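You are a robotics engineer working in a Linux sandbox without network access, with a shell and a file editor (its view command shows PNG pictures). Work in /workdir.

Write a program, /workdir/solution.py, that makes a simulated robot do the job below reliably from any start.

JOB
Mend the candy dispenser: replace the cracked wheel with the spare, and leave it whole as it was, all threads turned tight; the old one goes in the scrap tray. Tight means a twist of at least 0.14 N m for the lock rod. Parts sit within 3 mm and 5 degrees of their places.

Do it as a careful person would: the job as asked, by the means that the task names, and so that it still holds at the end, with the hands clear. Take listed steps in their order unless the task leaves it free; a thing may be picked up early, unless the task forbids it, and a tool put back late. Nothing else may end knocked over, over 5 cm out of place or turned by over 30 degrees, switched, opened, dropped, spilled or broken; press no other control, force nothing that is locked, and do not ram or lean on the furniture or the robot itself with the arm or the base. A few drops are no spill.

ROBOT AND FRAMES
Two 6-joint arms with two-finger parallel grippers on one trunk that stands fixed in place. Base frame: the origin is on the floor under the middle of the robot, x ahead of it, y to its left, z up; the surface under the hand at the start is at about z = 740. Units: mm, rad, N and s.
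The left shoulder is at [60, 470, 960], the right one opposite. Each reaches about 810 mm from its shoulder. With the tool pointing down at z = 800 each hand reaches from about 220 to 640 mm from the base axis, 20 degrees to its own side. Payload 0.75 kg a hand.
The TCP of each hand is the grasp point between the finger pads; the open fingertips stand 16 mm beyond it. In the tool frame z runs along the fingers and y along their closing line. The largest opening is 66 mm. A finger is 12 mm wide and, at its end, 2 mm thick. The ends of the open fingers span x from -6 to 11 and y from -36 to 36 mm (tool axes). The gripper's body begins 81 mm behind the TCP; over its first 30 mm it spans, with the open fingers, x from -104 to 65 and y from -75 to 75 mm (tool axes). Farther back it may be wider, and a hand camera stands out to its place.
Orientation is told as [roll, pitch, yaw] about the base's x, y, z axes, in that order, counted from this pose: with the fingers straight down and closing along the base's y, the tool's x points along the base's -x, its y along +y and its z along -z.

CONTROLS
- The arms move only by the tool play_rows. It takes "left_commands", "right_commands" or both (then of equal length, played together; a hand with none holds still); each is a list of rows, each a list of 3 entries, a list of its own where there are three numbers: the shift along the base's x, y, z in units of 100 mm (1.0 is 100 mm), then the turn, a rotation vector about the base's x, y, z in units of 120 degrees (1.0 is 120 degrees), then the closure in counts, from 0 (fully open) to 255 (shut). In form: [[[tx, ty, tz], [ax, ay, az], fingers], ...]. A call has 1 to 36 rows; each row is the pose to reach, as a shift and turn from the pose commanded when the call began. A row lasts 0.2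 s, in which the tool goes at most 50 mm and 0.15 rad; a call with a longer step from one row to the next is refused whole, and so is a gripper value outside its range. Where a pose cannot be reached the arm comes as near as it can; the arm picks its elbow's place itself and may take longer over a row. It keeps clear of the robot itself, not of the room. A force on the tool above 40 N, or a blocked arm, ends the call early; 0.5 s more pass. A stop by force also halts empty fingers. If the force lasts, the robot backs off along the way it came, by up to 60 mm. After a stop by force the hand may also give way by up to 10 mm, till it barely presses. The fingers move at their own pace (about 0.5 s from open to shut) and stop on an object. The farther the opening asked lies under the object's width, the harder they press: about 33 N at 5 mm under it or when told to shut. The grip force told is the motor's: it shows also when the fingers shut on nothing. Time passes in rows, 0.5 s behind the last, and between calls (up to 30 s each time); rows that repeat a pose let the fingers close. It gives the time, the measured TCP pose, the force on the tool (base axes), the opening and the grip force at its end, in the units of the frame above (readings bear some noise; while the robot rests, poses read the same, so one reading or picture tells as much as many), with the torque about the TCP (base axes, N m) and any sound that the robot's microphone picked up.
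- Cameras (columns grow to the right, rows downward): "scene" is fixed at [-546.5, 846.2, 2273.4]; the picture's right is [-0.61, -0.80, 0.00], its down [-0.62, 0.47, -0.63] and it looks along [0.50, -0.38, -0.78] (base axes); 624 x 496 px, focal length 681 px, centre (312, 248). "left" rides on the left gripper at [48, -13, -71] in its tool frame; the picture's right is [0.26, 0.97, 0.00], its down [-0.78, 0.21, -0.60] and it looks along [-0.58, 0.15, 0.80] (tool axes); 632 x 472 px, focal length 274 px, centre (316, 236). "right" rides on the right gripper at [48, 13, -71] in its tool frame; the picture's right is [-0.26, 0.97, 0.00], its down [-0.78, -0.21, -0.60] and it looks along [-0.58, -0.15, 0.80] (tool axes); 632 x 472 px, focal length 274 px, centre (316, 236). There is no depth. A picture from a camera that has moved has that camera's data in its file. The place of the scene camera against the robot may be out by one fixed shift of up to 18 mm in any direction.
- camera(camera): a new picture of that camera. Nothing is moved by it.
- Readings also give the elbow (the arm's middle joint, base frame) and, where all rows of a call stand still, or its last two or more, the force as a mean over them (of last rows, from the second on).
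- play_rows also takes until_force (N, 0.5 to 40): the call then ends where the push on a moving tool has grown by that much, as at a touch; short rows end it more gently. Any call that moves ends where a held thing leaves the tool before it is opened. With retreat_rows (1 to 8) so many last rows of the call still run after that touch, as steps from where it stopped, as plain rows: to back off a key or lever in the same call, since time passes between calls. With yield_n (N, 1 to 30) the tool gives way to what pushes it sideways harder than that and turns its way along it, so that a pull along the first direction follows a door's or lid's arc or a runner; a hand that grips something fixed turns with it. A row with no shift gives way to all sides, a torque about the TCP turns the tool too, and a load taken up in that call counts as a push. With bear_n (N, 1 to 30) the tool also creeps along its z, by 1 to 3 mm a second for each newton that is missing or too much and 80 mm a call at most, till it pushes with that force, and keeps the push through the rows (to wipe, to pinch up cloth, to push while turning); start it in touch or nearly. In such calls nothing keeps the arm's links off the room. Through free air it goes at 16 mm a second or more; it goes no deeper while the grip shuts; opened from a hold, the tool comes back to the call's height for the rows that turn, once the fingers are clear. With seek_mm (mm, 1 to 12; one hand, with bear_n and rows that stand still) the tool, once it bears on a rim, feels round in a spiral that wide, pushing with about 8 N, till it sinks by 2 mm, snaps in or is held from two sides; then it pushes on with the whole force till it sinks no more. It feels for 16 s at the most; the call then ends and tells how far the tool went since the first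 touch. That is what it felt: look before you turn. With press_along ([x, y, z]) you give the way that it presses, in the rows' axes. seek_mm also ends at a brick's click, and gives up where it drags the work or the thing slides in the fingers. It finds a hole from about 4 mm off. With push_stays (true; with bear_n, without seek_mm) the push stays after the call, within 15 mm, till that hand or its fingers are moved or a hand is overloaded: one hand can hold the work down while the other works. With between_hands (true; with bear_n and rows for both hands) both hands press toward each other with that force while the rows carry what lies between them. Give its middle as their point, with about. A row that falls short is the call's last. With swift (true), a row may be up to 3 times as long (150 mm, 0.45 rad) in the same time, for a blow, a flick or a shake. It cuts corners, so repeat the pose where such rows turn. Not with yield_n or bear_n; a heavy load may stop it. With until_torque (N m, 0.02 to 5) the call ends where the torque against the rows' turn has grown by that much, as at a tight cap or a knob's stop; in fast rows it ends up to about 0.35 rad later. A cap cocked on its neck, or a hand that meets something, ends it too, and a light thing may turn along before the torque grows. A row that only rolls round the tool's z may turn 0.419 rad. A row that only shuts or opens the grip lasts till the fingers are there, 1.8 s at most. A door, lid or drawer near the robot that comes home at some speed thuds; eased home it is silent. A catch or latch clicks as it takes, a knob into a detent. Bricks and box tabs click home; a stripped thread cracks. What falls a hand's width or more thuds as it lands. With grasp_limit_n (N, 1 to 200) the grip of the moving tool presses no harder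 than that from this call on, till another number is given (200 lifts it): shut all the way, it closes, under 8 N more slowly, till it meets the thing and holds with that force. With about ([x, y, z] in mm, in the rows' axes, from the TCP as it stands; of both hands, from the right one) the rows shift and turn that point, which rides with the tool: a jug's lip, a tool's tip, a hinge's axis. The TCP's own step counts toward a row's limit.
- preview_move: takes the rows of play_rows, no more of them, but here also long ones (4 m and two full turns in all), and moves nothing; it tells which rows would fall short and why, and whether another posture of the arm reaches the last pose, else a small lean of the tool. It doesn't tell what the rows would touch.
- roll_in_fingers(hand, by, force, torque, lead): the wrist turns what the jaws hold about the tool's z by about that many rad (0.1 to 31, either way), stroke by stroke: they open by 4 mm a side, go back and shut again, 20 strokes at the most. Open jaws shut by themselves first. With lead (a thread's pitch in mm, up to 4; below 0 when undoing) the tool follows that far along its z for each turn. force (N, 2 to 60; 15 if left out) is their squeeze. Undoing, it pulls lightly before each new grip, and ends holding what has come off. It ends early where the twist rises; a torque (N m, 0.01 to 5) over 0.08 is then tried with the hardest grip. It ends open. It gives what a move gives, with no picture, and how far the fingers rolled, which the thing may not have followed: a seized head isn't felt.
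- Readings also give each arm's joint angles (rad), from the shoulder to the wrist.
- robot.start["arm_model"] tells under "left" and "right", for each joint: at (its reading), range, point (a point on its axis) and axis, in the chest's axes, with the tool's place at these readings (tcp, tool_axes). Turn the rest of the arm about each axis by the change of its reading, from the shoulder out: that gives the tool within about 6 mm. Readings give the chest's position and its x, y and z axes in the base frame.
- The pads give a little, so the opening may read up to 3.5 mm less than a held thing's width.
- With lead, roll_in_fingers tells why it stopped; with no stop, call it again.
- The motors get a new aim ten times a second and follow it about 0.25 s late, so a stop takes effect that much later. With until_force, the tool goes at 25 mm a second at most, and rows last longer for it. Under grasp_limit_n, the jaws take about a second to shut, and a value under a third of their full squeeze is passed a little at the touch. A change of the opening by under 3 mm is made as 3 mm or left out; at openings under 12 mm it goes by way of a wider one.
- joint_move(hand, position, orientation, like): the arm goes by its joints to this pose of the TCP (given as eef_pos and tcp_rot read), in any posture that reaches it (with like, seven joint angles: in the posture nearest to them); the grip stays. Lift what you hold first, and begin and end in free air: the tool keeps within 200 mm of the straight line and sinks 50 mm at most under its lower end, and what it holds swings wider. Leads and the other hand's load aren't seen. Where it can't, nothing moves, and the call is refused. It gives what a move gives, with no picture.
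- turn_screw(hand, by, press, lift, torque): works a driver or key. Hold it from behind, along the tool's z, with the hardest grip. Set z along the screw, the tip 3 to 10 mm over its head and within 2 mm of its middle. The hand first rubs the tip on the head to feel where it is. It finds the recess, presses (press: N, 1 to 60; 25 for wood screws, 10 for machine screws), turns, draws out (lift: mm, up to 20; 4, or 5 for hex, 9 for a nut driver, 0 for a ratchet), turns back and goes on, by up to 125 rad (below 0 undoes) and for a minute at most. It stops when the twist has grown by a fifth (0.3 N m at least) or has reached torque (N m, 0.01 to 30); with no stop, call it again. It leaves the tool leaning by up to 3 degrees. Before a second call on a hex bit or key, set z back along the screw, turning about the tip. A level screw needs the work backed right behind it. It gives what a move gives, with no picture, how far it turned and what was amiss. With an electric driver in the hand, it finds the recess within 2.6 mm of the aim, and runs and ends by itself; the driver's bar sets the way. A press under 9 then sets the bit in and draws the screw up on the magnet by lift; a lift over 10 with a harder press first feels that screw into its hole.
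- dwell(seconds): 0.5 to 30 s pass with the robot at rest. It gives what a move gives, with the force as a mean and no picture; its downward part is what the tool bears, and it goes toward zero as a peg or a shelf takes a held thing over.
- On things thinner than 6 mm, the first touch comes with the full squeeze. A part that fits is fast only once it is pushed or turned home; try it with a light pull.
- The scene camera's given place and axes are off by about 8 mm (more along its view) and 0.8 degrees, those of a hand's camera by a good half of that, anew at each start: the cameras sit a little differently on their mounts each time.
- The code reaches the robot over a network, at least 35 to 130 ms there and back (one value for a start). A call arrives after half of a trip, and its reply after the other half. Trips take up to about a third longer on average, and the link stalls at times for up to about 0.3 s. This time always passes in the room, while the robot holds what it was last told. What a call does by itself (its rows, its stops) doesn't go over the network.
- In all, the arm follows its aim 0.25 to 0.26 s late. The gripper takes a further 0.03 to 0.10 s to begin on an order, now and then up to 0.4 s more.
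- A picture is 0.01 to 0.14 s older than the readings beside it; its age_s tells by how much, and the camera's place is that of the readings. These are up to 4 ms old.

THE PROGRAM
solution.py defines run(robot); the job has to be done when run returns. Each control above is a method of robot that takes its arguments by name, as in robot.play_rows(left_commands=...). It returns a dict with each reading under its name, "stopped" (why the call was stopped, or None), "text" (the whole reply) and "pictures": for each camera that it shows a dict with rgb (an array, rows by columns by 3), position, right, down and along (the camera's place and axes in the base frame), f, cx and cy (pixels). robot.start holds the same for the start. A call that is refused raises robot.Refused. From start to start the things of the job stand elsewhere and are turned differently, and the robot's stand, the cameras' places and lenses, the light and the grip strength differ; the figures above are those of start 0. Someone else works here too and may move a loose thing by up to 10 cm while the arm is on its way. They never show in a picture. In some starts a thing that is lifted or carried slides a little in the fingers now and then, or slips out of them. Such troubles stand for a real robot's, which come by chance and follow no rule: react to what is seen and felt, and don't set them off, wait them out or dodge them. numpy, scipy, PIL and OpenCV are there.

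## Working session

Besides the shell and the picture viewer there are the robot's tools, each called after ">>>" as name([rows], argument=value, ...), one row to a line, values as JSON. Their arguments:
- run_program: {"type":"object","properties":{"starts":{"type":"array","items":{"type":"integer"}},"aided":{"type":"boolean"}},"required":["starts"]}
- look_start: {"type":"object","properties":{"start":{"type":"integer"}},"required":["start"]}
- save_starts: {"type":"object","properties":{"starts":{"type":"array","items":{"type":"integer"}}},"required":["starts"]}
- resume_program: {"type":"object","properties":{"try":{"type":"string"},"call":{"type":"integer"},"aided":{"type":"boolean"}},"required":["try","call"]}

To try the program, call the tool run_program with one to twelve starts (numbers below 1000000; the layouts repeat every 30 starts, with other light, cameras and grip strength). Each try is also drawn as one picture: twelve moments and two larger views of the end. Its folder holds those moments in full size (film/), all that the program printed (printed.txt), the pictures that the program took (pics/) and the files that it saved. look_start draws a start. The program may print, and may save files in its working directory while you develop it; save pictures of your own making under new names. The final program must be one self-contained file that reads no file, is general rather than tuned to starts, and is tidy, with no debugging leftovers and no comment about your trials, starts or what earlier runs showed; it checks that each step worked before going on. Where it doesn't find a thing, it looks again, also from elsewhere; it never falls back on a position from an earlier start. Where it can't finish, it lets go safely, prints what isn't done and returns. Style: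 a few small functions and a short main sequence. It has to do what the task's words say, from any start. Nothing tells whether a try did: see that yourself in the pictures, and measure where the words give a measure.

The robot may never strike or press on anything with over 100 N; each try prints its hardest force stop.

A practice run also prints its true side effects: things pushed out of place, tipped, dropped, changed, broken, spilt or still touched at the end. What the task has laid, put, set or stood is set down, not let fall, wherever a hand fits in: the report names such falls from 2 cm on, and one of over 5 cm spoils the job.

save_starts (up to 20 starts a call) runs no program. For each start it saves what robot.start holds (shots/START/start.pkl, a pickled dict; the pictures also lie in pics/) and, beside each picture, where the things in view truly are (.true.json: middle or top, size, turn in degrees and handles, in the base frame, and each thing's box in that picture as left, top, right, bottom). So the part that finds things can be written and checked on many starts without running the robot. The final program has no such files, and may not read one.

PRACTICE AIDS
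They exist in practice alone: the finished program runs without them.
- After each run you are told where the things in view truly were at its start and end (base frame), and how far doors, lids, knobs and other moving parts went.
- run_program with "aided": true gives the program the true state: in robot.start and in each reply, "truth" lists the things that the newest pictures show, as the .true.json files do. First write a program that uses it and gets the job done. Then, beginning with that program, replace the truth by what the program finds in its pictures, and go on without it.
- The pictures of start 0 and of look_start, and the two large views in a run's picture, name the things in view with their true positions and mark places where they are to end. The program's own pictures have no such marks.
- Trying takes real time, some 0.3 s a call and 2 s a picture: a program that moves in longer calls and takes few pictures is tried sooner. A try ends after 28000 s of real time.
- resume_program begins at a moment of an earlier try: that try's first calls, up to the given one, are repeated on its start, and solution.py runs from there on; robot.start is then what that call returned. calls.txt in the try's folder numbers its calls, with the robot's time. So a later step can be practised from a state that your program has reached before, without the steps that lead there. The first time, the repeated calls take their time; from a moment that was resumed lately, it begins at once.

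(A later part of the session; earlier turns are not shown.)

```bash
cd /workdir; wc -l src/*.py; cat src/a_head.py; cat src/d_arm.py
```

```text
   78 src/a_head.py
  219 src/b_vision.py
   36 src/c_shapes.py
  198 src/d_arm.py
   92 src/e_parts.py
  186 src/f_bench.py
  388 src/g_steps.py
 1197 total
"""Mend the candy dispenser: swap its cracked wheel for the spare and close it up again.

The left hand undoes the lock rod and sets the lid (with the rod standing in it), the globe and
the brush disc aside. The cracked wheel goes to the scrap tray, the spare onto the post, the
other parts go back as they were, and the rod is turned tight. Parts are found by fitting their
edges to the pictures of the hand cameras. Lengths are in mm, angles in rad, poses are 4x4.
"""
from dataclasses import dataclass
from itertools import product
from math import pi, radians
from operator import itemgetter

import cv2
import numpy as np
from numpy.linalg import inv, norm
from scipy import ndimage
from scipy.optimize import least_squares
from scipy.spatial.transform import Rotation

TABLE = 740.0


class Trouble(Exception):
    """A step did not work out."""


# ---------------------------------------------------------------- geometry

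def pose(position=(0, 0, 0), turn=(0, 0, 0)):
    """A pose, or a stack of poses, from positions and rotation vectors."""
    position, turn = np.broadcast_arrays(position, turn)
    result = np.tile(np.eye(4), (turn.size // 3, 1, 1))
    result[:, :3, :3] = Rotation.from_rotvec(turn.reshape(-1, 3).astype(float)).as_matrix()
    result[:, :3, 3] = position.reshape(-1, 3)
    return result.reshape(turn.shape[:-1] + (4, 4))


def up(height):
    return pose(np.multiply.outer(height, (0, 0, 1)))


def spin(angle):
    return pose(turn=np.multiply.outer(angle, (0, 0, 1)))


def pitch(angle):
    return pose(turn=np.multiply.outer(angle, (0, 1, 0)))


def turn_of(frame):
    return Rotation.from_matrix(frame[:3, :3]).as_rotvec()


def yaw_of(frame):
    return np.arctan2(frame[1, 0], frame[0, 0])


def tilt_of(frame):
    return np.arccos(np.clip(frame[2, 2], -1, 1))


def level(frame):
    return pose(frame[:3, 3]) @ spin(yaw_of(frame))


def apart(first, second):
    """The level distance between two poses."""
    return norm(first[..., :2, 3] - second[..., :2, 3], axis=-1)


def moved(frame, points):
    """Rows of points, taken through a pose or a stack of poses."""
    return np.asarray(points) @ np.swapaxes(frame[..., :3, :3], -1, -2) + frame[..., None, :3, 3]


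DOWN = pitch(pi)


# ---------------------------------------------------------------- moving

OPEN = 66.0
LIKELY_ERROR = np.r_[np.radians([.01, .8, 1, 3, 3, 4]), 5]


class Arm:
    """One arm, steered by its joints so that their friction and reading errors can be made up for.

    The joints are swing, shoulder, elbow, forearm roll, wrist bend and twist about the tool's z.
    """

    def __init__(self, robot, name):
        self.robot, self.name = robot, name
        model = robot.start["arm_model"][name]
        knots = np.array([model["point"][joint] for joint in (1, 3, 5)] + [model["tcp"]])
        self.shoulder = knots[0] + robot.start["chest position"]
        self.upper, self.fore, self.hand = norm(np.diff(knots, axis=0), axis=1)
        self.error = np.zeros(7)            # of the six joint readings, and of the height
        self.lessons = []                   # the latest sightings, from which these are reckoned
        self.trim = np.zeros((2, 6))        # what experience adds to the friction model
        self.read(robot.start)
        self.aim, self.closure, self.held = self.joints, 0, None
        self.adrift = True                  # whether the aim is only a guess, as after a stop
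        self.mount = self.camera_mount(Picture(robot.start["pictures"][name]))

    def camera_mount(self, picture):
        """Where the camera really sits on the hand, from how it shows the fingers."""
        _, tool = fit_from(picture, Shape(finger_edges(self.width)), self.tool,
                           np.repeat([4, .005], 3), np.zeros(6), (35, 25, 16, 10, 6, 3, 2, 2))
        return inv(tool) @ picture.camera

    def forward(self, joints):
        swing, shoulder, elbow, roll, bend, twist = np.moveaxis(joints, -1, 0)
        return (pose(self.shoulder) @ spin(swing) @ pitch(shoulder) @ up(self.upper) @ pitch(elbow)
                @ up(self.fore) @ spin(roll) @ pitch(bend) @ spin(twist) @ up(self.hand))

    def inverse(self, tool):
        x, y, z = np.moveaxis(tool[..., :3, 3] - self.hand * tool[..., :3, 2] - self.shoulder, -1, 0)
        swing = np.arctan2(y, x)
        elbow = np.arccos(np.clip((x * x + y * y + z * z - self.upper ** 2 - self.fore ** 2)
                                  / (2 * self.upper * self.fore), -1, 1))
        shoulder = np.arctan2(np.hypot(x, y), z) - np.arctan2(
            self.fore * np.sin(elbow), self.upper + self.fore * np.cos(elbow))
        wrist = pitch(-shoulder - elbow) @ spin(-swing) @ tool
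        return np.stack([swing, shoulder, elbow, np.arctan2(wrist[..., 1, 2], wrist[..., 0, 2]),
                         np.arccos(np.clip(wrist[..., 2, 2], -1, 1)),
                         np.arctan2(wrist[..., 2, 1], -wrist[..., 2, 0])], -1)

    def true_pose(self, joints, error=None):
        error = self.error if error is None else error
        return up(error[6]) @ self.forward(joints + error[:6])

    def joints_for(self, tool):
        return self.inverse(up(-self.error[6]) @ tool) - self.error[:6]

    def reaches(self, tool):
        _, _, elbow, roll, bend, twist = np.moveaxis(self.joints_for(tool), -1, 0)
        return ((.3 < elbow) & (elbow < 2.6) & (np.abs(roll) < 1.6)
                & (.25 < bend) & (bend < 2.15) & (np.abs(twist) < 2.85))

    def drawn_in(self, tool):
        """A pose, shifted level toward the shoulder as far as the arm falls short of it."""
        wrist = tool[..., :3, 3] - self.hand * tool[..., :3, 2] - self.shoulder - (0, 0, self.error[6])
        reach = np.sqrt((self.upper + self.fore - 6) ** 2 - wrist[..., 2:] ** 2)
        return pose(wrist * (1, 1, 0) * np.minimum(reach / norm(wrist[..., :2], axis=-1)[..., None] - 1, 0)) @ tool

    def facing(self, position):
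        """A level pose at a position, with its x away from the shoulder."""
        x, y, _ = position - self.shoulder
        return pose(position) @ spin(np.arctan2(y, x))

    @property
    def tool(self):
        return self.true_pose(self.joints)

    @property
    def emptied(self):
        return self.held and self.width < self.held.width / 4

    def read(self, reply):
        turn = Rotation.from_euler("xyz", reply[self.name + "_tcp_rot"]).as_rotvec()
        self.joints = self.inverse(pose(reply[self.name + "_eef_pos"], turn) @ DOWN)
        self.width = reply[self.name + "_width"]
        self.torque = reply[self.name + "_wrist_torque"][2]

    def learn(self, name, from_tool, height):
        """Refine the reading errors: things seen stand level, at their heights, and mostly stay put."""
        self.lessons = self.lessons[-11:] + [(name, self.joints, from_tool, height)]
        names, joints, from_tools, heights = map(np.array, zip(*sorted(self.lessons, key=itemgetter(0))))
        things = self.true_pose(joints) @ from_tools
        same = (names[1:] == names[:-1]) & (apart(things[1:], things[:-1]) < 45)
        noise = .5 + (norm(from_tools[:, :3, 3:], axis=1) / 220) ** 2

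        def misfit(error):
            things = self.true_pose(joints, error) @ from_tools
            stance = np.c_[things[:, 2, :2] * 150, things[:, 2, 3] - heights] / noise
            drift = np.diff(things[:, :2, 3], axis=0) / (1 + noise[1:] + noise[:-1])
            return np.r_[error / LIKELY_ERROR, stance.ravel(), drift[same].ravel()]
        self.error = least_squares(misfit, self.error + 1e-3, loss="soft_l1", x_scale=LIKELY_ERROR, ftol=1e-4).x

    def slack(self, joints):
        """The aims between which friction holds each joint still at these angles."""
        far = norm(self.forward(joints)[:2, 3] - self.shoulder[:2]) - 400
        return joints + self.trim + 1e-3 * np.array([[-2.3, -38 - .09 * far, -13.5, -2.5, -4, -4.5],
                                                     [2.3, -2 - .025 * far, 2, 2.5, 4, 4.5]])

    def send(self, aims, **options):
        """Play rows of joint aims; tell why they were stopped, if they were."""
        for first in range(0, len(aims), 36):
            start, targets = self.forward(self.aim), self.forward(np.array(aims[first:first + 36]))
            turns = np.array([turn_of(target @ inv(start)) for target in targets])
            turns *= norm(turns, axis=1).max() > .009
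            rows = [[((target - start)[:3, 3] / 100).tolist(), (turn / radians(120)).tolist(),
                     self.closure] for target, turn in zip(targets, turns)]
            reply = self.robot.play_rows(**{self.name + "_commands": rows}, **options)
            self.read(reply)
            self.aim = self.inverse(pose(targets[-1, :3, 3], turn_of(pose(turn=turns[-1]) @ start)))
            if reply["stopped"]:
                self.aim, self.adrift = self.slack(self.joints).mean(0), True
                return reply["stopped"]
        return None

    def follow(self, path, touching=False):
        """Go along tool poses, leading each joint by its friction in the way it has to move."""
        aims, passed, way = [self.aim], self.joints, np.zeros(6)
        for joints in self.joints_for(self.drawn_in(np.array(path))):
            moving = np.abs(joints - passed) > np.array([.5, 1.5, 1, 1, 1.5, 1]) * 1e-3
            way = np.where(moving, np.sign(joints - passed), way)
            aim = np.clip(aims[-1] + way * moving * pi, *self.slack(joints))
            if np.abs(aim - aims[-1] - joints + passed).max() > .012:
                aims += self.rows_between(aims[-1], aim - joints + passed)
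            aims += self.rows_between(aims[-1], aim)
            passed = np.where(moving, joints, passed)
        free = (np.abs(joints - self.joints) > .005) & (not touching and not self.adrift)
        stopped = self.send(aims[1:] + [aim, aim])
        if stopped or self.emptied:
            raise Trouble(stopped or f"the {self.held.name} has slipped out")
        self.trim += np.array([way < 0, way > 0]) * free * .5 * np.clip(joints - self.joints, -.006, .006)
        self.trim = np.clip(self.trim, -.012, .012)

    def rows_between(self, first, last):
        start, end = self.forward(first), self.forward(last)
        count = int(max(norm((end - start)[:3, 3]) / 46, norm(turn_of(end @ inv(start))) / .14)) + 1
        return list(np.linspace(first, last, count + 1)[1:])

    def move(self, goal, stride=15, touching=False):
        self.follow(straight(self.tool, goal, stride), touching)

    def swing(self, start, goal):
        """The way to a far pose that turns the joints evenly and changes height evenly."""
        first, last = self.joints_for(self.drawn_in(np.array([start, goal])))
        change = np.abs(last - first)
        parts = easing(max(np.hypot(change[0] * 500, change[2] * 220) / 35, change[5] / .13))
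        path = self.true_pose(first + np.outer(parts, last - first))
        path[:, 2, 3] = start[2, 3] + parts * (goal - start)[2, 3]
        return path

    def jump(self, goal):
        """Let the robot find its own way to a pose in free air; its aim is then known exactly."""
        self.aim, self.adrift = self.slack(self.joints_for(self.drawn_in(goal))).mean(0), False
        target = self.forward(self.aim)
        angles = Rotation.from_rotvec(turn_of(target @ DOWN)).as_euler("xyz")
        self.read(self.robot.joint_move(hand=self.name, position=target[:3, 3].tolist(),
                                        orientation=angles.tolist()))

    def jaws(self, width, relax=True):
        """Open to a width, or grip with 0; relaxed, the arm then pushes no way at all."""
        self.closure = round(255 * (1 - width / OPEN))
        self.send([self.slack(self.joints).mean(0) if relax else self.aim] * 4)

    def twist(self, angle, stride=.4, sink=0, **options):
        """Turn about the tool's z, clockwise from above if the angle is positive, and sink along it."""
        parts = np.r_[np.linspace(0, 1, int(abs(angle) / stride) + 2)[1:], 1]
        path = self.forward(self.aim) @ up(parts * sink) @ spin(parts * angle)
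        return self.send(self.inverse(path), **options)

    def picture(self):
        picture = Picture(self.robot.camera(camera=self.name)["pictures"][self.name], self)
        for hull in finger_hulls(self.width):
            picture.hide(moved(inv(self.mount), hull))
        return picture


def easing(rows):
    """The parts of a way done after each row, slowing down at the end."""
    count = max(int(np.ceil(rows)), 1)
    return np.r_[1:count, count - .4, count - .12, count] / count


def straight(start, goal, stride):
    """The straight way between two poses, so many mm to a row."""
    shift, turn = (goal - start)[:3, 3], turn_of(goal @ inv(start))
    turn *= norm(turn) > .012
    return [pose(start[:3, 3] + part * shift, turn_of(pose(turn=part * turn) @ start))
            for part in easing(max(norm(shift) / stride, norm(turn) / .09))]
```

```bash
cd /workdir; cat src/e_parts.py; cat src/f_bench.py
```

```text
# ---------------------------------------------------------------- the things on the table

PADS = pose((3, 0, 11))         # the middle of the fingertips' pads in the tool frame
WELL_SEEN = .68                 # the share of its edges that a thing has to show to be found
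FAIRLY_SEEN = .6                # the same where it is known to be
SLIPS = PADS @ np.array([pose((0, 0, slide), (x, y, 0)) for slide in range(0, 15, 3)
                         for x, y in product(np.linspace(-.3, .3, 21), repeat=2)]) @ inv(PADS)


@dataclass(eq=False)
class Part:
    name: str
    shapes: tuple               # how it looks on the table and, if otherwise, in the dispenser
    radius: float
    top: float                  # its height when it stands on the table
    seat: float = 0             # the height of its foot in the dispenser
    entry: float = 0            # how far above its seat it first meets the dispenser
    hold: tuple = (0, 0, 0)     # where the pads take it
    width: float = 0            # the opening that the fingers read there
    hang: float = 0             # how far the rod hangs under it when it is lifted
    floor: float = 0            # how high its foot stands now
    sighting: tuple = None      # the arm that saw it last, its joints, and the pose from its tool
    first_seen: tuple = None    # the same from before it was taken out

    @property
    def shape(self):
        return self.shapes[-self.seated]

    @property
    def pose(self):
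        return pose_of(self.sighting)

    @property
    def upright(self):
        """Its pose if it stands level at the height where it belongs."""
        return self.over(self.pose @ up(self.shape.middle))

    def over(self, where):
        return pose((*where[:2, 3], TABLE + self.floor)) @ spin(yaw_of(self.pose) if self.sighting else 0)

    @property
    def seated(self):
        return bool(self.floor == self.seat > 0)

    @property
    def hover(self):
        """From its grip, back to where the fingers are clear above it."""
        return up(self.hold[2] - self.top - 25)

    def grips(self, leans):
        turns = spin(np.radians(np.arange(0, 360, 22.5)))[:, None]     # a hub has sixteen flats
        return (turns @ pose(self.hold) @ pitch(-np.array(leans)) @ DOWN @ inv(PADS)).reshape(-1, 4, 4)

    def note(self, arm, where):
        self.sighting = arm, arm.joints, inv(arm.tool) @ where


def pose_of(sighting):
    arm, joints, from_tool = sighting
    return arm.true_pose(joints) @ from_tool


def look_for(picture, part, near, span):
    """Search a picture for a thing that stands level; a full view also teaches the arm its errors."""
    shape, arm = part.shape, picture.arm
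    for guess in candidates(picture, shape, near, span) if span else [near]:
        turns = best_turn(picture, shape, guess) @ spin(shape.twins)
        leeway = (shape.gap, 1.5, .005) if arm.held else (shape.gap, 4, .03)
        share, found = max((fit(picture, shape, turned, *leeway) for turned in turns), key=itemgetter(0))
        seen = inv(picture.camera) @ found
        if share > WELL_SEEN and picture.contrast(seen, shape.outline, shape.gap) > shape.contrast:
            part.note(arm, found)
            if not arm.held and picture.shows(picture.project(moved(seen, shape.outline["at"]))).mean() > .8:
                arm.learn(part.name, part.sighting[2] @ up(shape.middle), TABLE + part.floor + shape.middle)
            return True
    return False


def look_at_held(arm):
    """Measure how a part sits in the fingers; gives the picture with that part masked."""
    picture, part = arm.picture(), arm.held
    expected, slipped = arm.tool @ part.sighting[2], arm.tool @ SLIPS @ part.sighting[2]
    share, found = fit(picture, part.shape, expected, 3, 3, .05)
    if share < WELL_SEEN:
        likely = slipped[picture.contrast(inv(picture.camera) @ slipped, part.shape.edges, 1.5).argmax()]
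        share, found = max((share, found), fit(picture, part.shape, likely, 3, 3, .05), key=itemgetter(0))
    part.note(arm, found if share > FAIRLY_SEEN else expected)
    if part.shapes[0] is not GLOBE:
        picture.hide(moved(inv(picture.camera) @ part.pose, part.shape.outline["at"]))
    return picture


# ---------------------------------------------------------------- the bench

CELL, HIGH = 10, 1070
CELLS = np.stack(np.meshgrid(np.arange(0, 900, CELL), np.arange(-900, 900, CELL), TABLE,
                             indexing="ij"), -1)[:, :, 0]
LOOKOUTS = [(420, 440), (420, 200), (330, 0), (230, 160), (320, 320), (230, 470)]
UNDERSIDE = np.array([(x, y, -81) for x in (-104, -50, 10, 65) for y in (-75, -25, 25, 75)]
                     + [(x, y, z) for x, z in ((65, -56), (85, -76), (3, 17)) for y in (-30, 0, 30)])


def lookouts(arm, inward=0):
    """The poses from which a hand overlooks its half of the table; it rests at the last."""
    side = np.sign(arm.shoulder[1])
    return [pose((x + inward / 4, (y - inward) * side, HIGH)) @ DOWN for x, y in LOOKOUTS]


def underside(arm):
    """Points in the tool frame on the lower side of a hand and of what it holds."""
    part = arm.held
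    if not part:
        return UNDERSIDE
    foot = np.r_[ring(part.radius, 0, PLAIN, 12)["at"], [(0, 0, -part.hang)]]
    return np.r_[UNDERSIDE, moved(part.sighting[2], foot)]


class Bench:
    """The two arms, the things between them and the room that these leave."""

    def __init__(self, robot):
        self.arms = [Arm(robot, "left"), Arm(robot, "right")]
        self.lid = Part("lid", [LID], 55, 100, 172, 6, (0, 0, 23), 36.7, hang=54, floor=172)
        self.globe = Part("globe", [GLOBE, SEATED_GLOBE], 63, 84, 94, 10, (0, 50.3, 78.5), 3.2, floor=94)
        self.disc = Part("brush disc", [disc_shape(GREY), disc_shape(BRIGHT)], 46, 18, 94, 30, (0, 0, 11), 21.3, floor=94)
        self.cracked = Part("cracked wheel", [wheel_shape(BROWN), wheel_shape(BRIGHT)], 39, 22, 70, 54, (0, 0, 15), 21.3, floor=70)
        self.spare = Part("spare wheel", [wheel_shape(WHITE)], 39, 22, 70, 54, (0, 0, 15), 21.3)
        self.base = Part("dispenser", [BASE], 75, 124)
        self.tray = Part("scrap tray", [TRAY], 90, 26)
        self.parts = [self.lid, self.globe, self.disc, self.cracked, self.spare, self.base, self.tray]
        self.others = np.zeros(CELLS.shape[:2])     # how high other things may stand on each cell
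        self.busy = None                            # the arm that is away from its rest
        self.worker = None                          # the arm that works on the dispenser
        self.surveys = 0
        for arm in self.arms:
            arm.jump(lookouts(arm)[-1])

    def nearest_arm(self, part, away_from):
        """The arm that is handiest for a thing; in doubt, the one farther from another thing."""
        return min(self.arms, key=lambda arm: norm(part.pose[:3, 3] - arm.shoulder)
                   - .3 * norm(away_from.pose[:3, 3] - arm.shoulder))

    @property
    def marker(self):
        """The plainest part that the dispenser shows from above."""
        return next((part for part in (self.lid, self.disc) if part.seated), self.base)

    def standing(self):
        """Each thing that is known to stand somewhere, with each cell's distance from its side."""
        for part in self.parts:
            where = self.base if part.seated else part
            if where.sighting and all(part is not arm.held for arm in self.arms):
                yield part, norm((CELLS - where.pose[:3, 3])[..., :2], axis=-1) - part.radius

    def survey(self, sought):
        """Look the table over from above: find things, and map what stands in the way."""
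        pictures, found = [], set()
        for arm in self.arms[::-1]:
            for lookout in lookouts(arm, self.surveys % 3 * 40):
                pictures.append(self.view(arm, lookout))
                found |= {part for part in sought if self.look(pictures[-1], part, lookout, 400)}
        self.surveys += 1
        self.others = np.full(CELLS.shape[:2], 275.0)
        for picture in pictures:
            table = bare_table(picture, CELLS[22:60, 55:150])
            for height in range(0, 275, 25):
                seen = sample(table, picture.project(moved(inv(picture.camera) @ up(height), CELLS)))
                self.others[(seen > .5) & (self.others > height)] = height
        self.others = ndimage.median_filter(self.others, 3)
        for _, distance in self.standing():
            self.others[distance < 25] = 0
        self.others[CELLS[..., 0] < 160] = 100      # the robot's own plate
        return found

    def heights(self, without=None):
        heights = self.others
        for part, distance in self.standing():
            if part is not without:
                top = part.floor + part.top - part.hang * part.seated
                heights = np.maximum(heights, top * (distance < 0))
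        return heights

    def overlap(self, tools, points, without=None):
        """How deep, in all, points that ride on the tool dip into what stands on the table."""
        heights, at = ndimage.maximum_filter(self.heights(without), 3), moved(tools, points)
        cells = np.clip(np.rint((at - CELLS[0, 0])[..., :2] / CELL), 0, np.subtract(heights.shape, 1)).astype(int)
        top = heights[cells[..., 0], cells[..., 1]]
        return (np.clip(TABLE + top + 12 - at[..., 2], 0, 30) * (top > 0)).sum(-1)

    def effort(self, arm, tools, part):
        """How awkward it is for an arm to hold a part at each of these tool poses."""
        effort, within = np.full(tools.shape[:-2], np.inf), arm.reaches(tools)
        _, _, elbow, roll, _, twist = arm.joints_for(tools[within]).T
        effort[within] = (twist ** 2 + 4 * roll ** 2 + 25 * np.abs(elbow - elbow.clip(.8, 2.1))
                          + 20 * (1 + tools[within][:, 2, 2]) + self.overlap(tools[within], UNDERSIDE, part) / 5)
        return effort

    def rest(self):
        if self.busy:
            self.travel(self.busy, lookouts(self.busy)[-1])
        self.busy = None

    def travel(self, arm, goal):
        """Take a hand to a pose in free air: up, across as low as is safe, and down."""
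        if self.busy is not arm:
            self.rest()
        self.busy, start, points = arm, arm.tool, underside(arm)
        if norm((goal - start)[:3] * (100, 100, 100, 1)) < 8:
            return
        for height in np.r_[max(start[2, 3], goal[2, 3]):HIGH:10, HIGH]:
            first, last = (up(height - end[2, 3]) @ end for end in (start, goal))
            across = arm.swing(first, last)
            if not self.overlap(across, points).any():
                break
        arm.follow(straight(start, first, 20) * bool(height > start[2, 3] + 1) + list(across)
                   + straight(last, goal, 20) * bool(height > goal[2, 3] + 1))
        if arm.adrift:
            arm.jump(goal)

    def view(self, arm, tool):
        """A picture from a pose of the empty hand, with its fingers out of the way."""
        self.travel(arm, tool)
        if arm.closure:
            arm.jaws(OPEN)
        return arm.picture()

    def look(self, picture, part, near=None, span=130):
        """Find a thing in a picture; a part in the dispenser is sought where that stands."""
        if not part.seated and part is not self.base:
            return look_for(picture, part, part.upright if near is None else part.over(near), span)
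        marker = self.marker
        if not look_for(picture, marker, marker.over(self.base.upright if near is None else near), span):
            return False
        self.base.note(picture.arm, marker.upright @ up(-marker.floor))
        if part in (marker, self.base):
            return True
        guess = best_turn(picture, part.shape, part.over(self.base.upright))
        share, found = fit(picture, part.shape, guess, .7, 1, .005, (5, 3, 2, 2))
        if share < FAIRLY_SEEN:
            askew = fit(picture, part.shape, guess, 3, 4, .05)
            share, found = askew if askew[0] > WELL_SEEN else (share, found)
        part.note(picture.arm, found)
        return share > FAIRLY_SEEN or not span

    def view_of(self, arm, part):
        """The pose from which a hand's camera has a good view of a thing."""
        x, y, _ = (self.base if part.seated else part).pose[:3, 3]
        over = arm.facing((x, y, TABLE + min(part.floor + part.top / 2 + 120, 290)))
        views = up(np.arange(0, 101, 10)) @ over @ pose((-25, 0, 0)) @ DOWN
        return views[self.overlap(views, UNDERSIDE).argmin()]

    def locate(self, arm, part):
        """Bring an empty hand over a thing and find it, if need be by looking everywhere."""
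        for _ in range(3):
            if self.look(self.view(arm, self.view_of(arm, part)), part):
                if apart(arm.tool, arm.drawn_in(self.view_of(arm, part))) < 30:
                    return
            elif not (self.look(self.view(arm, arm.tool @ pose((0, 20, -25))), part)
                      or self.survey([part])):
                break
        raise Trouble(f"the {part.name} is not to be seen")

    def glance(self, arm, part):
        """Look past a held part, from high up on one side, at whether a thing has been moved."""
        sighting, over = part.sighting, arm.facing((*part.pose[:2, 3], TABLE + 300))
        aside = .72 * (370 - part.shape.middle)
        views = arm.drawn_in(over @ pose([(-25, aside, 0), (-25, -aside, 0)]) @ DOWN)
        costs = apart(views, arm.tool) + 100 * self.overlap(views, underside(arm))
        self.travel(arm, views[costs.argmin()])
        if self.look(look_at_held(arm), part) and apart(part.pose, over) < 8:
            part.sighting = sighting

    def free_spots(self, part):
        """Places on the table with room for a part, and how cramped each one is."""
        room = ndimage.distance_transform_edt(self.heights(part) == 0)[::2, ::2] * CELL - part.radius
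        return CELLS[::2, ::2][room > 20], np.maximum(70 - room[room > 20], 0) / 10
```

```bash
cd /workdir; cat src/g_steps.py
```

```text
# ---------------------------------------------------------------- handling the parts

LEANS = (0, .3, .6)
TRAY_FLOOR = 4


def plan(bench, arm, part, places, costs=0):
    """The grip and the place that take an arm least effort, or None if it reaches none."""
    upright = part.seated or places[0, 2, 3] > TABLE + 20
    grips = part.grips(LEANS[:1] if upright else LEANS)
    taking = bench.effort(arm, part.pose @ grips, part)
    handy = np.argsort(taking)[:24]
    total = bench.effort(arm, places[:, None] @ grips[handy], part) + taking[handy] + np.c_[costs]
    place, grip = np.unravel_index(total.argmin(), total.shape)
    return (grips[handy[grip]], places[place]) if np.isfinite(total.min()) else None


def table_places(bench, arm, part, handover):
    """Where an arm may set a part down: handy for the other arm, or else out of its way."""
    other, = set(bench.arms) - {arm}
    spots, costs = bench.free_spots(part)
    costs += norm((spots - part.pose[:3, 3])[:, :2], axis=1) / 100
    if handover:
        shared = norm((spots[:, None] - [arm.shoulder, other.shoulder])[..., :2], axis=2).max(1) < 720
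        spots, costs = spots[shared], costs[shared]
        grips = part.grips(LEANS[:1] if other is bench.worker else LEANS)
        costs += bench.effort(other, pose(spots)[:, None] @ grips, part).min(1)
    else:
        costs += np.maximum(800 - norm((spots - other.shoulder)[:, :2], axis=1), 0) / 20
    if not len(spots):
        raise Trouble(f"there is no room for the {part.name}")
    best = np.argsort(costs)[:150]
    turns = spin(yaw_of(part.pose) + np.radians(np.arange(-120, 121, 30)))
    return (pose(spots[best])[:, None] @ turns).reshape(-1, 4, 4), np.repeat(costs[best], len(turns))


def pick(bench, arm, part, grip):
    """Grip a part after a last close look, and lift it a little."""
    if not bench.look(bench.view(arm, part.pose @ grip @ part.hover), part, span=0):
        raise Trouble(f"the {part.name} is no longer where it was")
    if part.seated and not part.first_seen:
        part.first_seen = part.sighting
    arm.jaws(part.width + 20)
    descend(arm, part.pose @ grip, 1.5)
    where = part.pose
    arm.jaws(0)
    if abs(arm.width - part.width) > 2.5:
        release(arm, part)
        raise Trouble(f"the fingers missed the {part.name}")
    part.note(arm, where)
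    arm.held = part
    if part.seated and part is bench.lid:
        start = arm.tool
        arm.move(up(15) @ start, stride=8, touching=True)
        if (arm.tool - start)[2, 3] < 8:
            arm.move(start, touching=True)
            release(arm, part)
            raise Trouble("the rod still holds the lid")
    part.floor = 0


def descend(arm, goal, within):
    """Come down to a pose, anew from a little above while the soft joints miss it."""
    if (arm.tool - goal)[2, 3] > 50:
        arm.move(goal @ up(-35), stride=20)
    for _ in range(5):
        arm.move(goal, stride=8)
        if apart(arm.tool, goal) < within:
            return
        arm.move(goal @ up(-15))
    arm.move(goal, stride=8)


def shortfall(arm, goal):
    """Take the hand straight down, and tell how far above the goal something stops it."""
    arm.move(goal, stride=6, touching=True)
    return (arm.tool - goal)[2, 3]


def touch_down(arm, place):
    """Lower the held part to a place, and on till something is felt to bear it."""
    goal = place @ inv(arm.held.sighting[2])
    if not any(shortfall(arm, up(-depth) @ goal) > 2.5 for depth in (4, 7, 10, 13)):
        raise Trouble(f"nothing bears the {arm.held.name}")


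def release(arm, part):
    part.note(arm, arm.tool @ part.sighting[2] if arm.held else part.pose)
    arm.held = None
    arm.jaws(part.width + 20)
    arm.move(arm.tool @ part.hover)


def set_down(bench, arm, place):
    part = arm.held
    bench.travel(arm, up(30) @ place @ inv(part.sighting[2]))
    look_at_held(arm)
    if shortfall(arm, up(10) @ place @ inv(part.sighting[2])) > 6:
        raise Trouble(f"something is in the way of the {part.name}")
    touch_down(arm, place)
    part.floor = round(place[2, 3] - TABLE)
    release(arm, part)


def set_aside(bench, part, arm=None, handover=False):
    arm = arm or bench.worker
    bench.locate(arm, part)
    way = plan(bench, arm, part, *table_places(bench, arm, part, handover))
    if not way:
        raise Trouble(f"the {part.name} is out of reach")
    pick(bench, arm, part, way[0])
    set_down(bench, arm, way[1])


def fetch(bench, arm, part, places):
    """Take up a part so that it can go to one of some places; the other arm passes it if need be."""
    if not plan(bench, arm, part, places):
        other, = set(bench.arms) - {arm}
        set_aside(bench, part, other, handover=True)
    bench.locate(arm, part)
    way = plan(bench, arm, part, places)
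    if not way:
        raise Trouble(f"the {part.name} is out of reach")
    pick(bench, arm, part, way[0])
    return way[1]


def scrap(bench, part):
    tray = bench.tray
    arm = bench.nearest_arm(tray, bench.base)
    if part.seated and arm is not bench.worker:
        set_aside(bench, part, handover=True)
    bench.locate(arm, tray)
    turns = spin(np.radians(np.arange(0, 360, 15)))
    place = fetch(bench, arm, part, tray.upright @ up(TRAY_FLOOR) @ turns)
    set_down(bench, arm, pose(tray.upright[:3, 3]) @ up(TRAY_FLOOR) @ spin(yaw_of(place)))
    bench.locate(arm, tray)
    bench.locate(arm, part)
    if apart(part.pose, tray.pose) > 30:
        raise Trouble(f"the {part.name} does not lie in the {tray.name}")


def seat_of(bench, part):
    """Where a part belongs in the dispenser, turned as little as may be from how it lies."""
    turn = yaw_of(pose_of(part.first_seen)) - yaw_of(part.pose)
    period = part.shape.period or 2 * pi
    return (pose(bench.base.upright[:3, 3]) @ up(part.seat)
            @ spin(yaw_of(part.pose) + (turn + period / 2) % period - period / 2))


def line_up(bench, arm, place):
    """Bring the held part over the dispenser, and see where the two are from each other."""
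    part, marker = arm.held, bench.marker
    if part is bench.lid:
        bench.glance(arm, bench.base)
    over = pose(bench.base.upright[:3, 3]) @ up(part.seat + part.entry + 18) @ spin(yaw_of(place))
    aside = pose((0, 30 * np.sign(arm.mount[1, 3]) * bool(part.shape.period), 0))
    bench.travel(arm, over @ inv(part.sighting[2]) @ aside)
    picture = look_at_held(arm)
    if part is not bench.lid:
        share, found = fit(picture, marker.shape, marker.over(bench.base.upright), 3, 1.5, .005)
        if share < .55:
            raise Trouble("the dispenser is no longer where it was")
        bench.base.note(arm, marker.over(found @ up(marker.shape.middle)) @ up(-marker.floor))


def enter(arm, place):
    """Feel that the held part starts into the dispenser, trying a little to each side if not."""
    part = arm.held
    depth = min(part.entry, 9)
    for shift in [(0, 0), *around(1.2, 0, 180, 90, 270), *around(2.4, 30, 210, 90, 270, 150, 330)]:
        mouth = pose((*shift, part.entry)) @ place
        arm.move(up(18) @ mouth @ inv(part.sighting[2]))
        look_at_held(arm)
        goal = mouth @ inv(part.sighting[2])
        descend(arm, up(4) @ goal, 1)
        if shortfall(arm, up(-depth) @ goal) < depth / 2:
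            return
    raise Trouble(f"the {part.name} does not go in")


def put_back(bench, part):
    arm = bench.worker
    bench.locate(arm, part if part.seated else bench.base)
    if part.seated and sits_home(bench, part):
        return
    on_post = part.seated and part.shape.period
    turns = spin(np.arange(0, 6.2, part.shape.period or 2 * pi)[:1 if on_post else None])
    place = fetch(bench, arm, part, seat_of(bench, part) @ turns)
    if not on_post:
        line_up(bench, arm, place)
        enter(arm, seat_of(bench, part))
    part.floor = part.seat
    if part.shape.period:
        shortfall(arm, up(5) @ seat_of(bench, part) @ inv(part.sighting[2]))
        look_at_held(arm)
    touch_down(arm, seat_of(bench, part))
    release(arm, part)
    bench.locate(arm, part)
    if not sits_home(bench, part):
        raise Trouble(f"the {part.name} does not sit right")


def sits_home(bench, part):
    """Whether a part lies down on its seat, turned as it was; the lid's rod must rest on the post."""
    off = inv(seat_of(bench, part)) @ part.pose
    return (abs(off[2, 3]) < 2.2 and tilt_of(off) < radians(2)
            and (not part.shape.period or abs(yaw_of(off)) < radians(2.5))
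            and (part is not bench.lid or 3.5 < knob_rise(bench)[0] < 8))


def recover(bench, trouble):
    """After a mishap, get the hand empty and clear, and find out where its part has got to."""
    arm = bench.busy or bench.arms[0]
    part = arm.held
    if not part:
        arm.jaws(min(arm.width + 20, OPEN))
        arm.move(arm.tool @ up(-40))
    elif "left the tool" in str(trouble) or arm.emptied:
        part.floor = 0
        release(arm, part)
    else:
        part.floor = 0
        arm.move(up(20) @ arm.tool)
        part.note(arm, arm.tool @ part.sighting[2])
        places, costs = table_places(bench, arm, part, False)
        costs += bench.effort(arm, places @ inv(part.sighting[2]), part)
        set_down(bench, arm, places[costs.argmin()])
    if part and apart(part.pose, bench.base.pose) < 15:
        part.floor = part.seat
        if not bench.look(bench.view(arm, bench.view_of(arm, part)), part):
            part.floor = 0


def persist(bench, step, *parts):
    """Do a step, anew after each mishap; gives the last mishap if it never works out."""
    trouble = None
    for _ in range(6):
        try:
            if trouble:
                recover(bench, trouble)
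            return step(bench, *parts)
        except (Trouble, bench.arms[0].robot.Refused) as mishap:
            trouble = mishap
    return trouble


# ---------------------------------------------------------------- the lock rod

STROKE = 1.5 * pi               # what the wrist turns the knob by in one grip
LEAD = 1 / (2 * pi)             # how far the rod sinks for each rad
KNOB_WIDTH = 30.5
FREE_RISE = 5.8                 # how far the knob stands above the lid when the rod is undone
TIGHT = .35                     # N m, with the wrist's own friction; the dispenser turns along at .7


def knob_rise(bench):
    """Look at the knob from close by: how far it stands above the lid, and its pose."""
    arm = bench.worker
    bench.locate(arm, bench.lid)
    picture = bench.view(arm, arm.facing(bench.lid.upright[:3, 3]) @ up(85) @ DOWN)
    bench.look(picture, bench.lid, span=0)
    top = bench.lid.pose @ up(28)
    share, knob = max((fit(picture, KNOB, top @ up(rise) @ spin(turn), .3, 2, .005)
                       for rise in (0, 3, 6) for turn in (0, pi / 8)), key=itemgetter(0))
    if share < WELL_SEEN:
        raise Trouble("the knob is not to be seen")
    return (knob - top)[2, 3], knob


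def reach_for(arm, knob):
    """Set the open fingers beside two flats of the knob."""
    flats = (yaw_of(knob) - yaw_of(arm.tool)) % (pi / 4) - pi / 8
    descend(arm, pose(knob[:3, 3]) @ up(21) @ spin(yaw_of(arm.tool) + pi + flats) @ DOWN, 1.3)
    arm.jaws(KNOB_WIDTH + 18)


def grip_knob(arm, angle):
    """Wind the wrist back by whole flats, to make room for a turn, and grip the knob."""
    arm.twist(round((-angle / 2 - arm.joints[5]) / (pi / 4)) * pi / 4)
    arm.jaws(0, relax=False)
    if abs(arm.width - KNOB_WIDTH) > 3:
        raise Trouble("the fingers missed the knob")


def free_knob(arm):
    arm.jaws(KNOB_WIDTH + 18, relax=False)


def undoing_stroke(arm, rise):
    """Turn the knob back: gently while it is tight, and only after a trial near the thread's end."""
    grip_knob(arm, -STROKE)
    trial = .07 if rise > .5 else .6
    arm.twist(-trial, stride=.04)
    if rise > FREE_RISE - 1.5 and arm.torque < -.3:
        arm.twist(trial)
    else:
        arm.twist(trial - STROKE, sink=-STROKE * LEAD)
    free_knob(arm)


def running_stroke(arm):
    """Turn the knob on briskly; tells whether it ran freely."""
    grip_knob(arm, STROKE)
    stopped = arm.twist(STROKE, sink=STROKE * LEAD, until_torque=.3)
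    free_knob(arm)
    return not stopped


def feeling_stroke(arm):
    """Turn the knob on slowly, and by small steps where it goes hard; tells whether it got tight."""
    grip_knob(arm, STROKE)
    hard_steps = 0
    for _ in range(60):
        tight = arm.torque >= TIGHT or hard_steps >= 8
        if tight or arm.joints[5] > STROKE / 2 - .2:
            break
        if arm.torque < .15:
            arm.twist(min(STROKE / 2 - arm.joints[5], 2.6), stride=.08, until_torque=.18)
        arm.twist(.04)
        hard_steps += arm.torque > .25
    free_knob(arm)
    return tight


def take_off_lid(bench):
    """Undo the rod till it stands loose in the lid, and set the two aside."""
    arm = bench.worker
    if bench.lid.seated:
        rise, knob = knob_rise(bench)
        reach_for(arm, knob)
        for done in range(max(round((FREE_RISE - rise) / (STROKE * LEAD)), 1)):
            undoing_stroke(arm, rise + done * STROKE * LEAD)
        arm.move(up(35) @ arm.tool)
    set_aside(bench, bench.lid)


def tighten_rod(bench):
    arm = bench.worker
    rise, knob = knob_rise(bench)
    reach_for(arm, knob)
    for _ in range(min(int((rise - .7) / (STROKE * LEAD)), 6)):
        if not running_stroke(arm):
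            break
    tight = any(feeling_stroke(arm) for _ in range(5))
    arm.move(up(35) @ arm.tool)
    if not tight or knob_rise(bench)[0] > 2:
        raise Trouble("the rod does not get tight")


# ---------------------------------------------------------------- the job

def find_things(bench):
    sought = [part for part in (bench.lid, bench.spare, bench.tray) if not part.sighting]
    for part in set(sought) - bench.survey(sought):
        raise Trouble(f"the {part.name} is not to be seen")
    bench.worker = bench.nearest_arm(bench.base, bench.tray)


def put_in_spare(bench):
    bench.spare.first_seen = bench.cracked.first_seen
    put_back(bench, bench.spare)


def clear_hands(bench):
    if bench.busy and bench.busy.closure == 255:
        raise Trouble("a hand is still shut")
    bench.rest()


def run(robot):
    bench = Bench(robot)
    steps = [("find the things", find_things),
             ("take off the lid", take_off_lid),
             ("take off the globe", set_aside, bench.globe),
             ("take out the brush disc", set_aside, bench.disc),
             ("scrap the cracked wheel", scrap, bench.cracked),
             ("put in the spare wheel", put_in_spare),
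             ("put back the brush disc", put_back, bench.disc),
             ("put back the globe", put_back, bench.globe),
             ("put back the lid", put_back, bench.lid),
             ("tighten the lock rod", tighten_rod)]
    for done, (_, *step) in enumerate(steps):
        trouble = persist(bench, *step)
        if trouble:
            print(f"Stopped, as {trouble}. Not done:", ", ".join(name for name, *_ in steps[done:]))
            break
    persist(bench, clear_hands)
```

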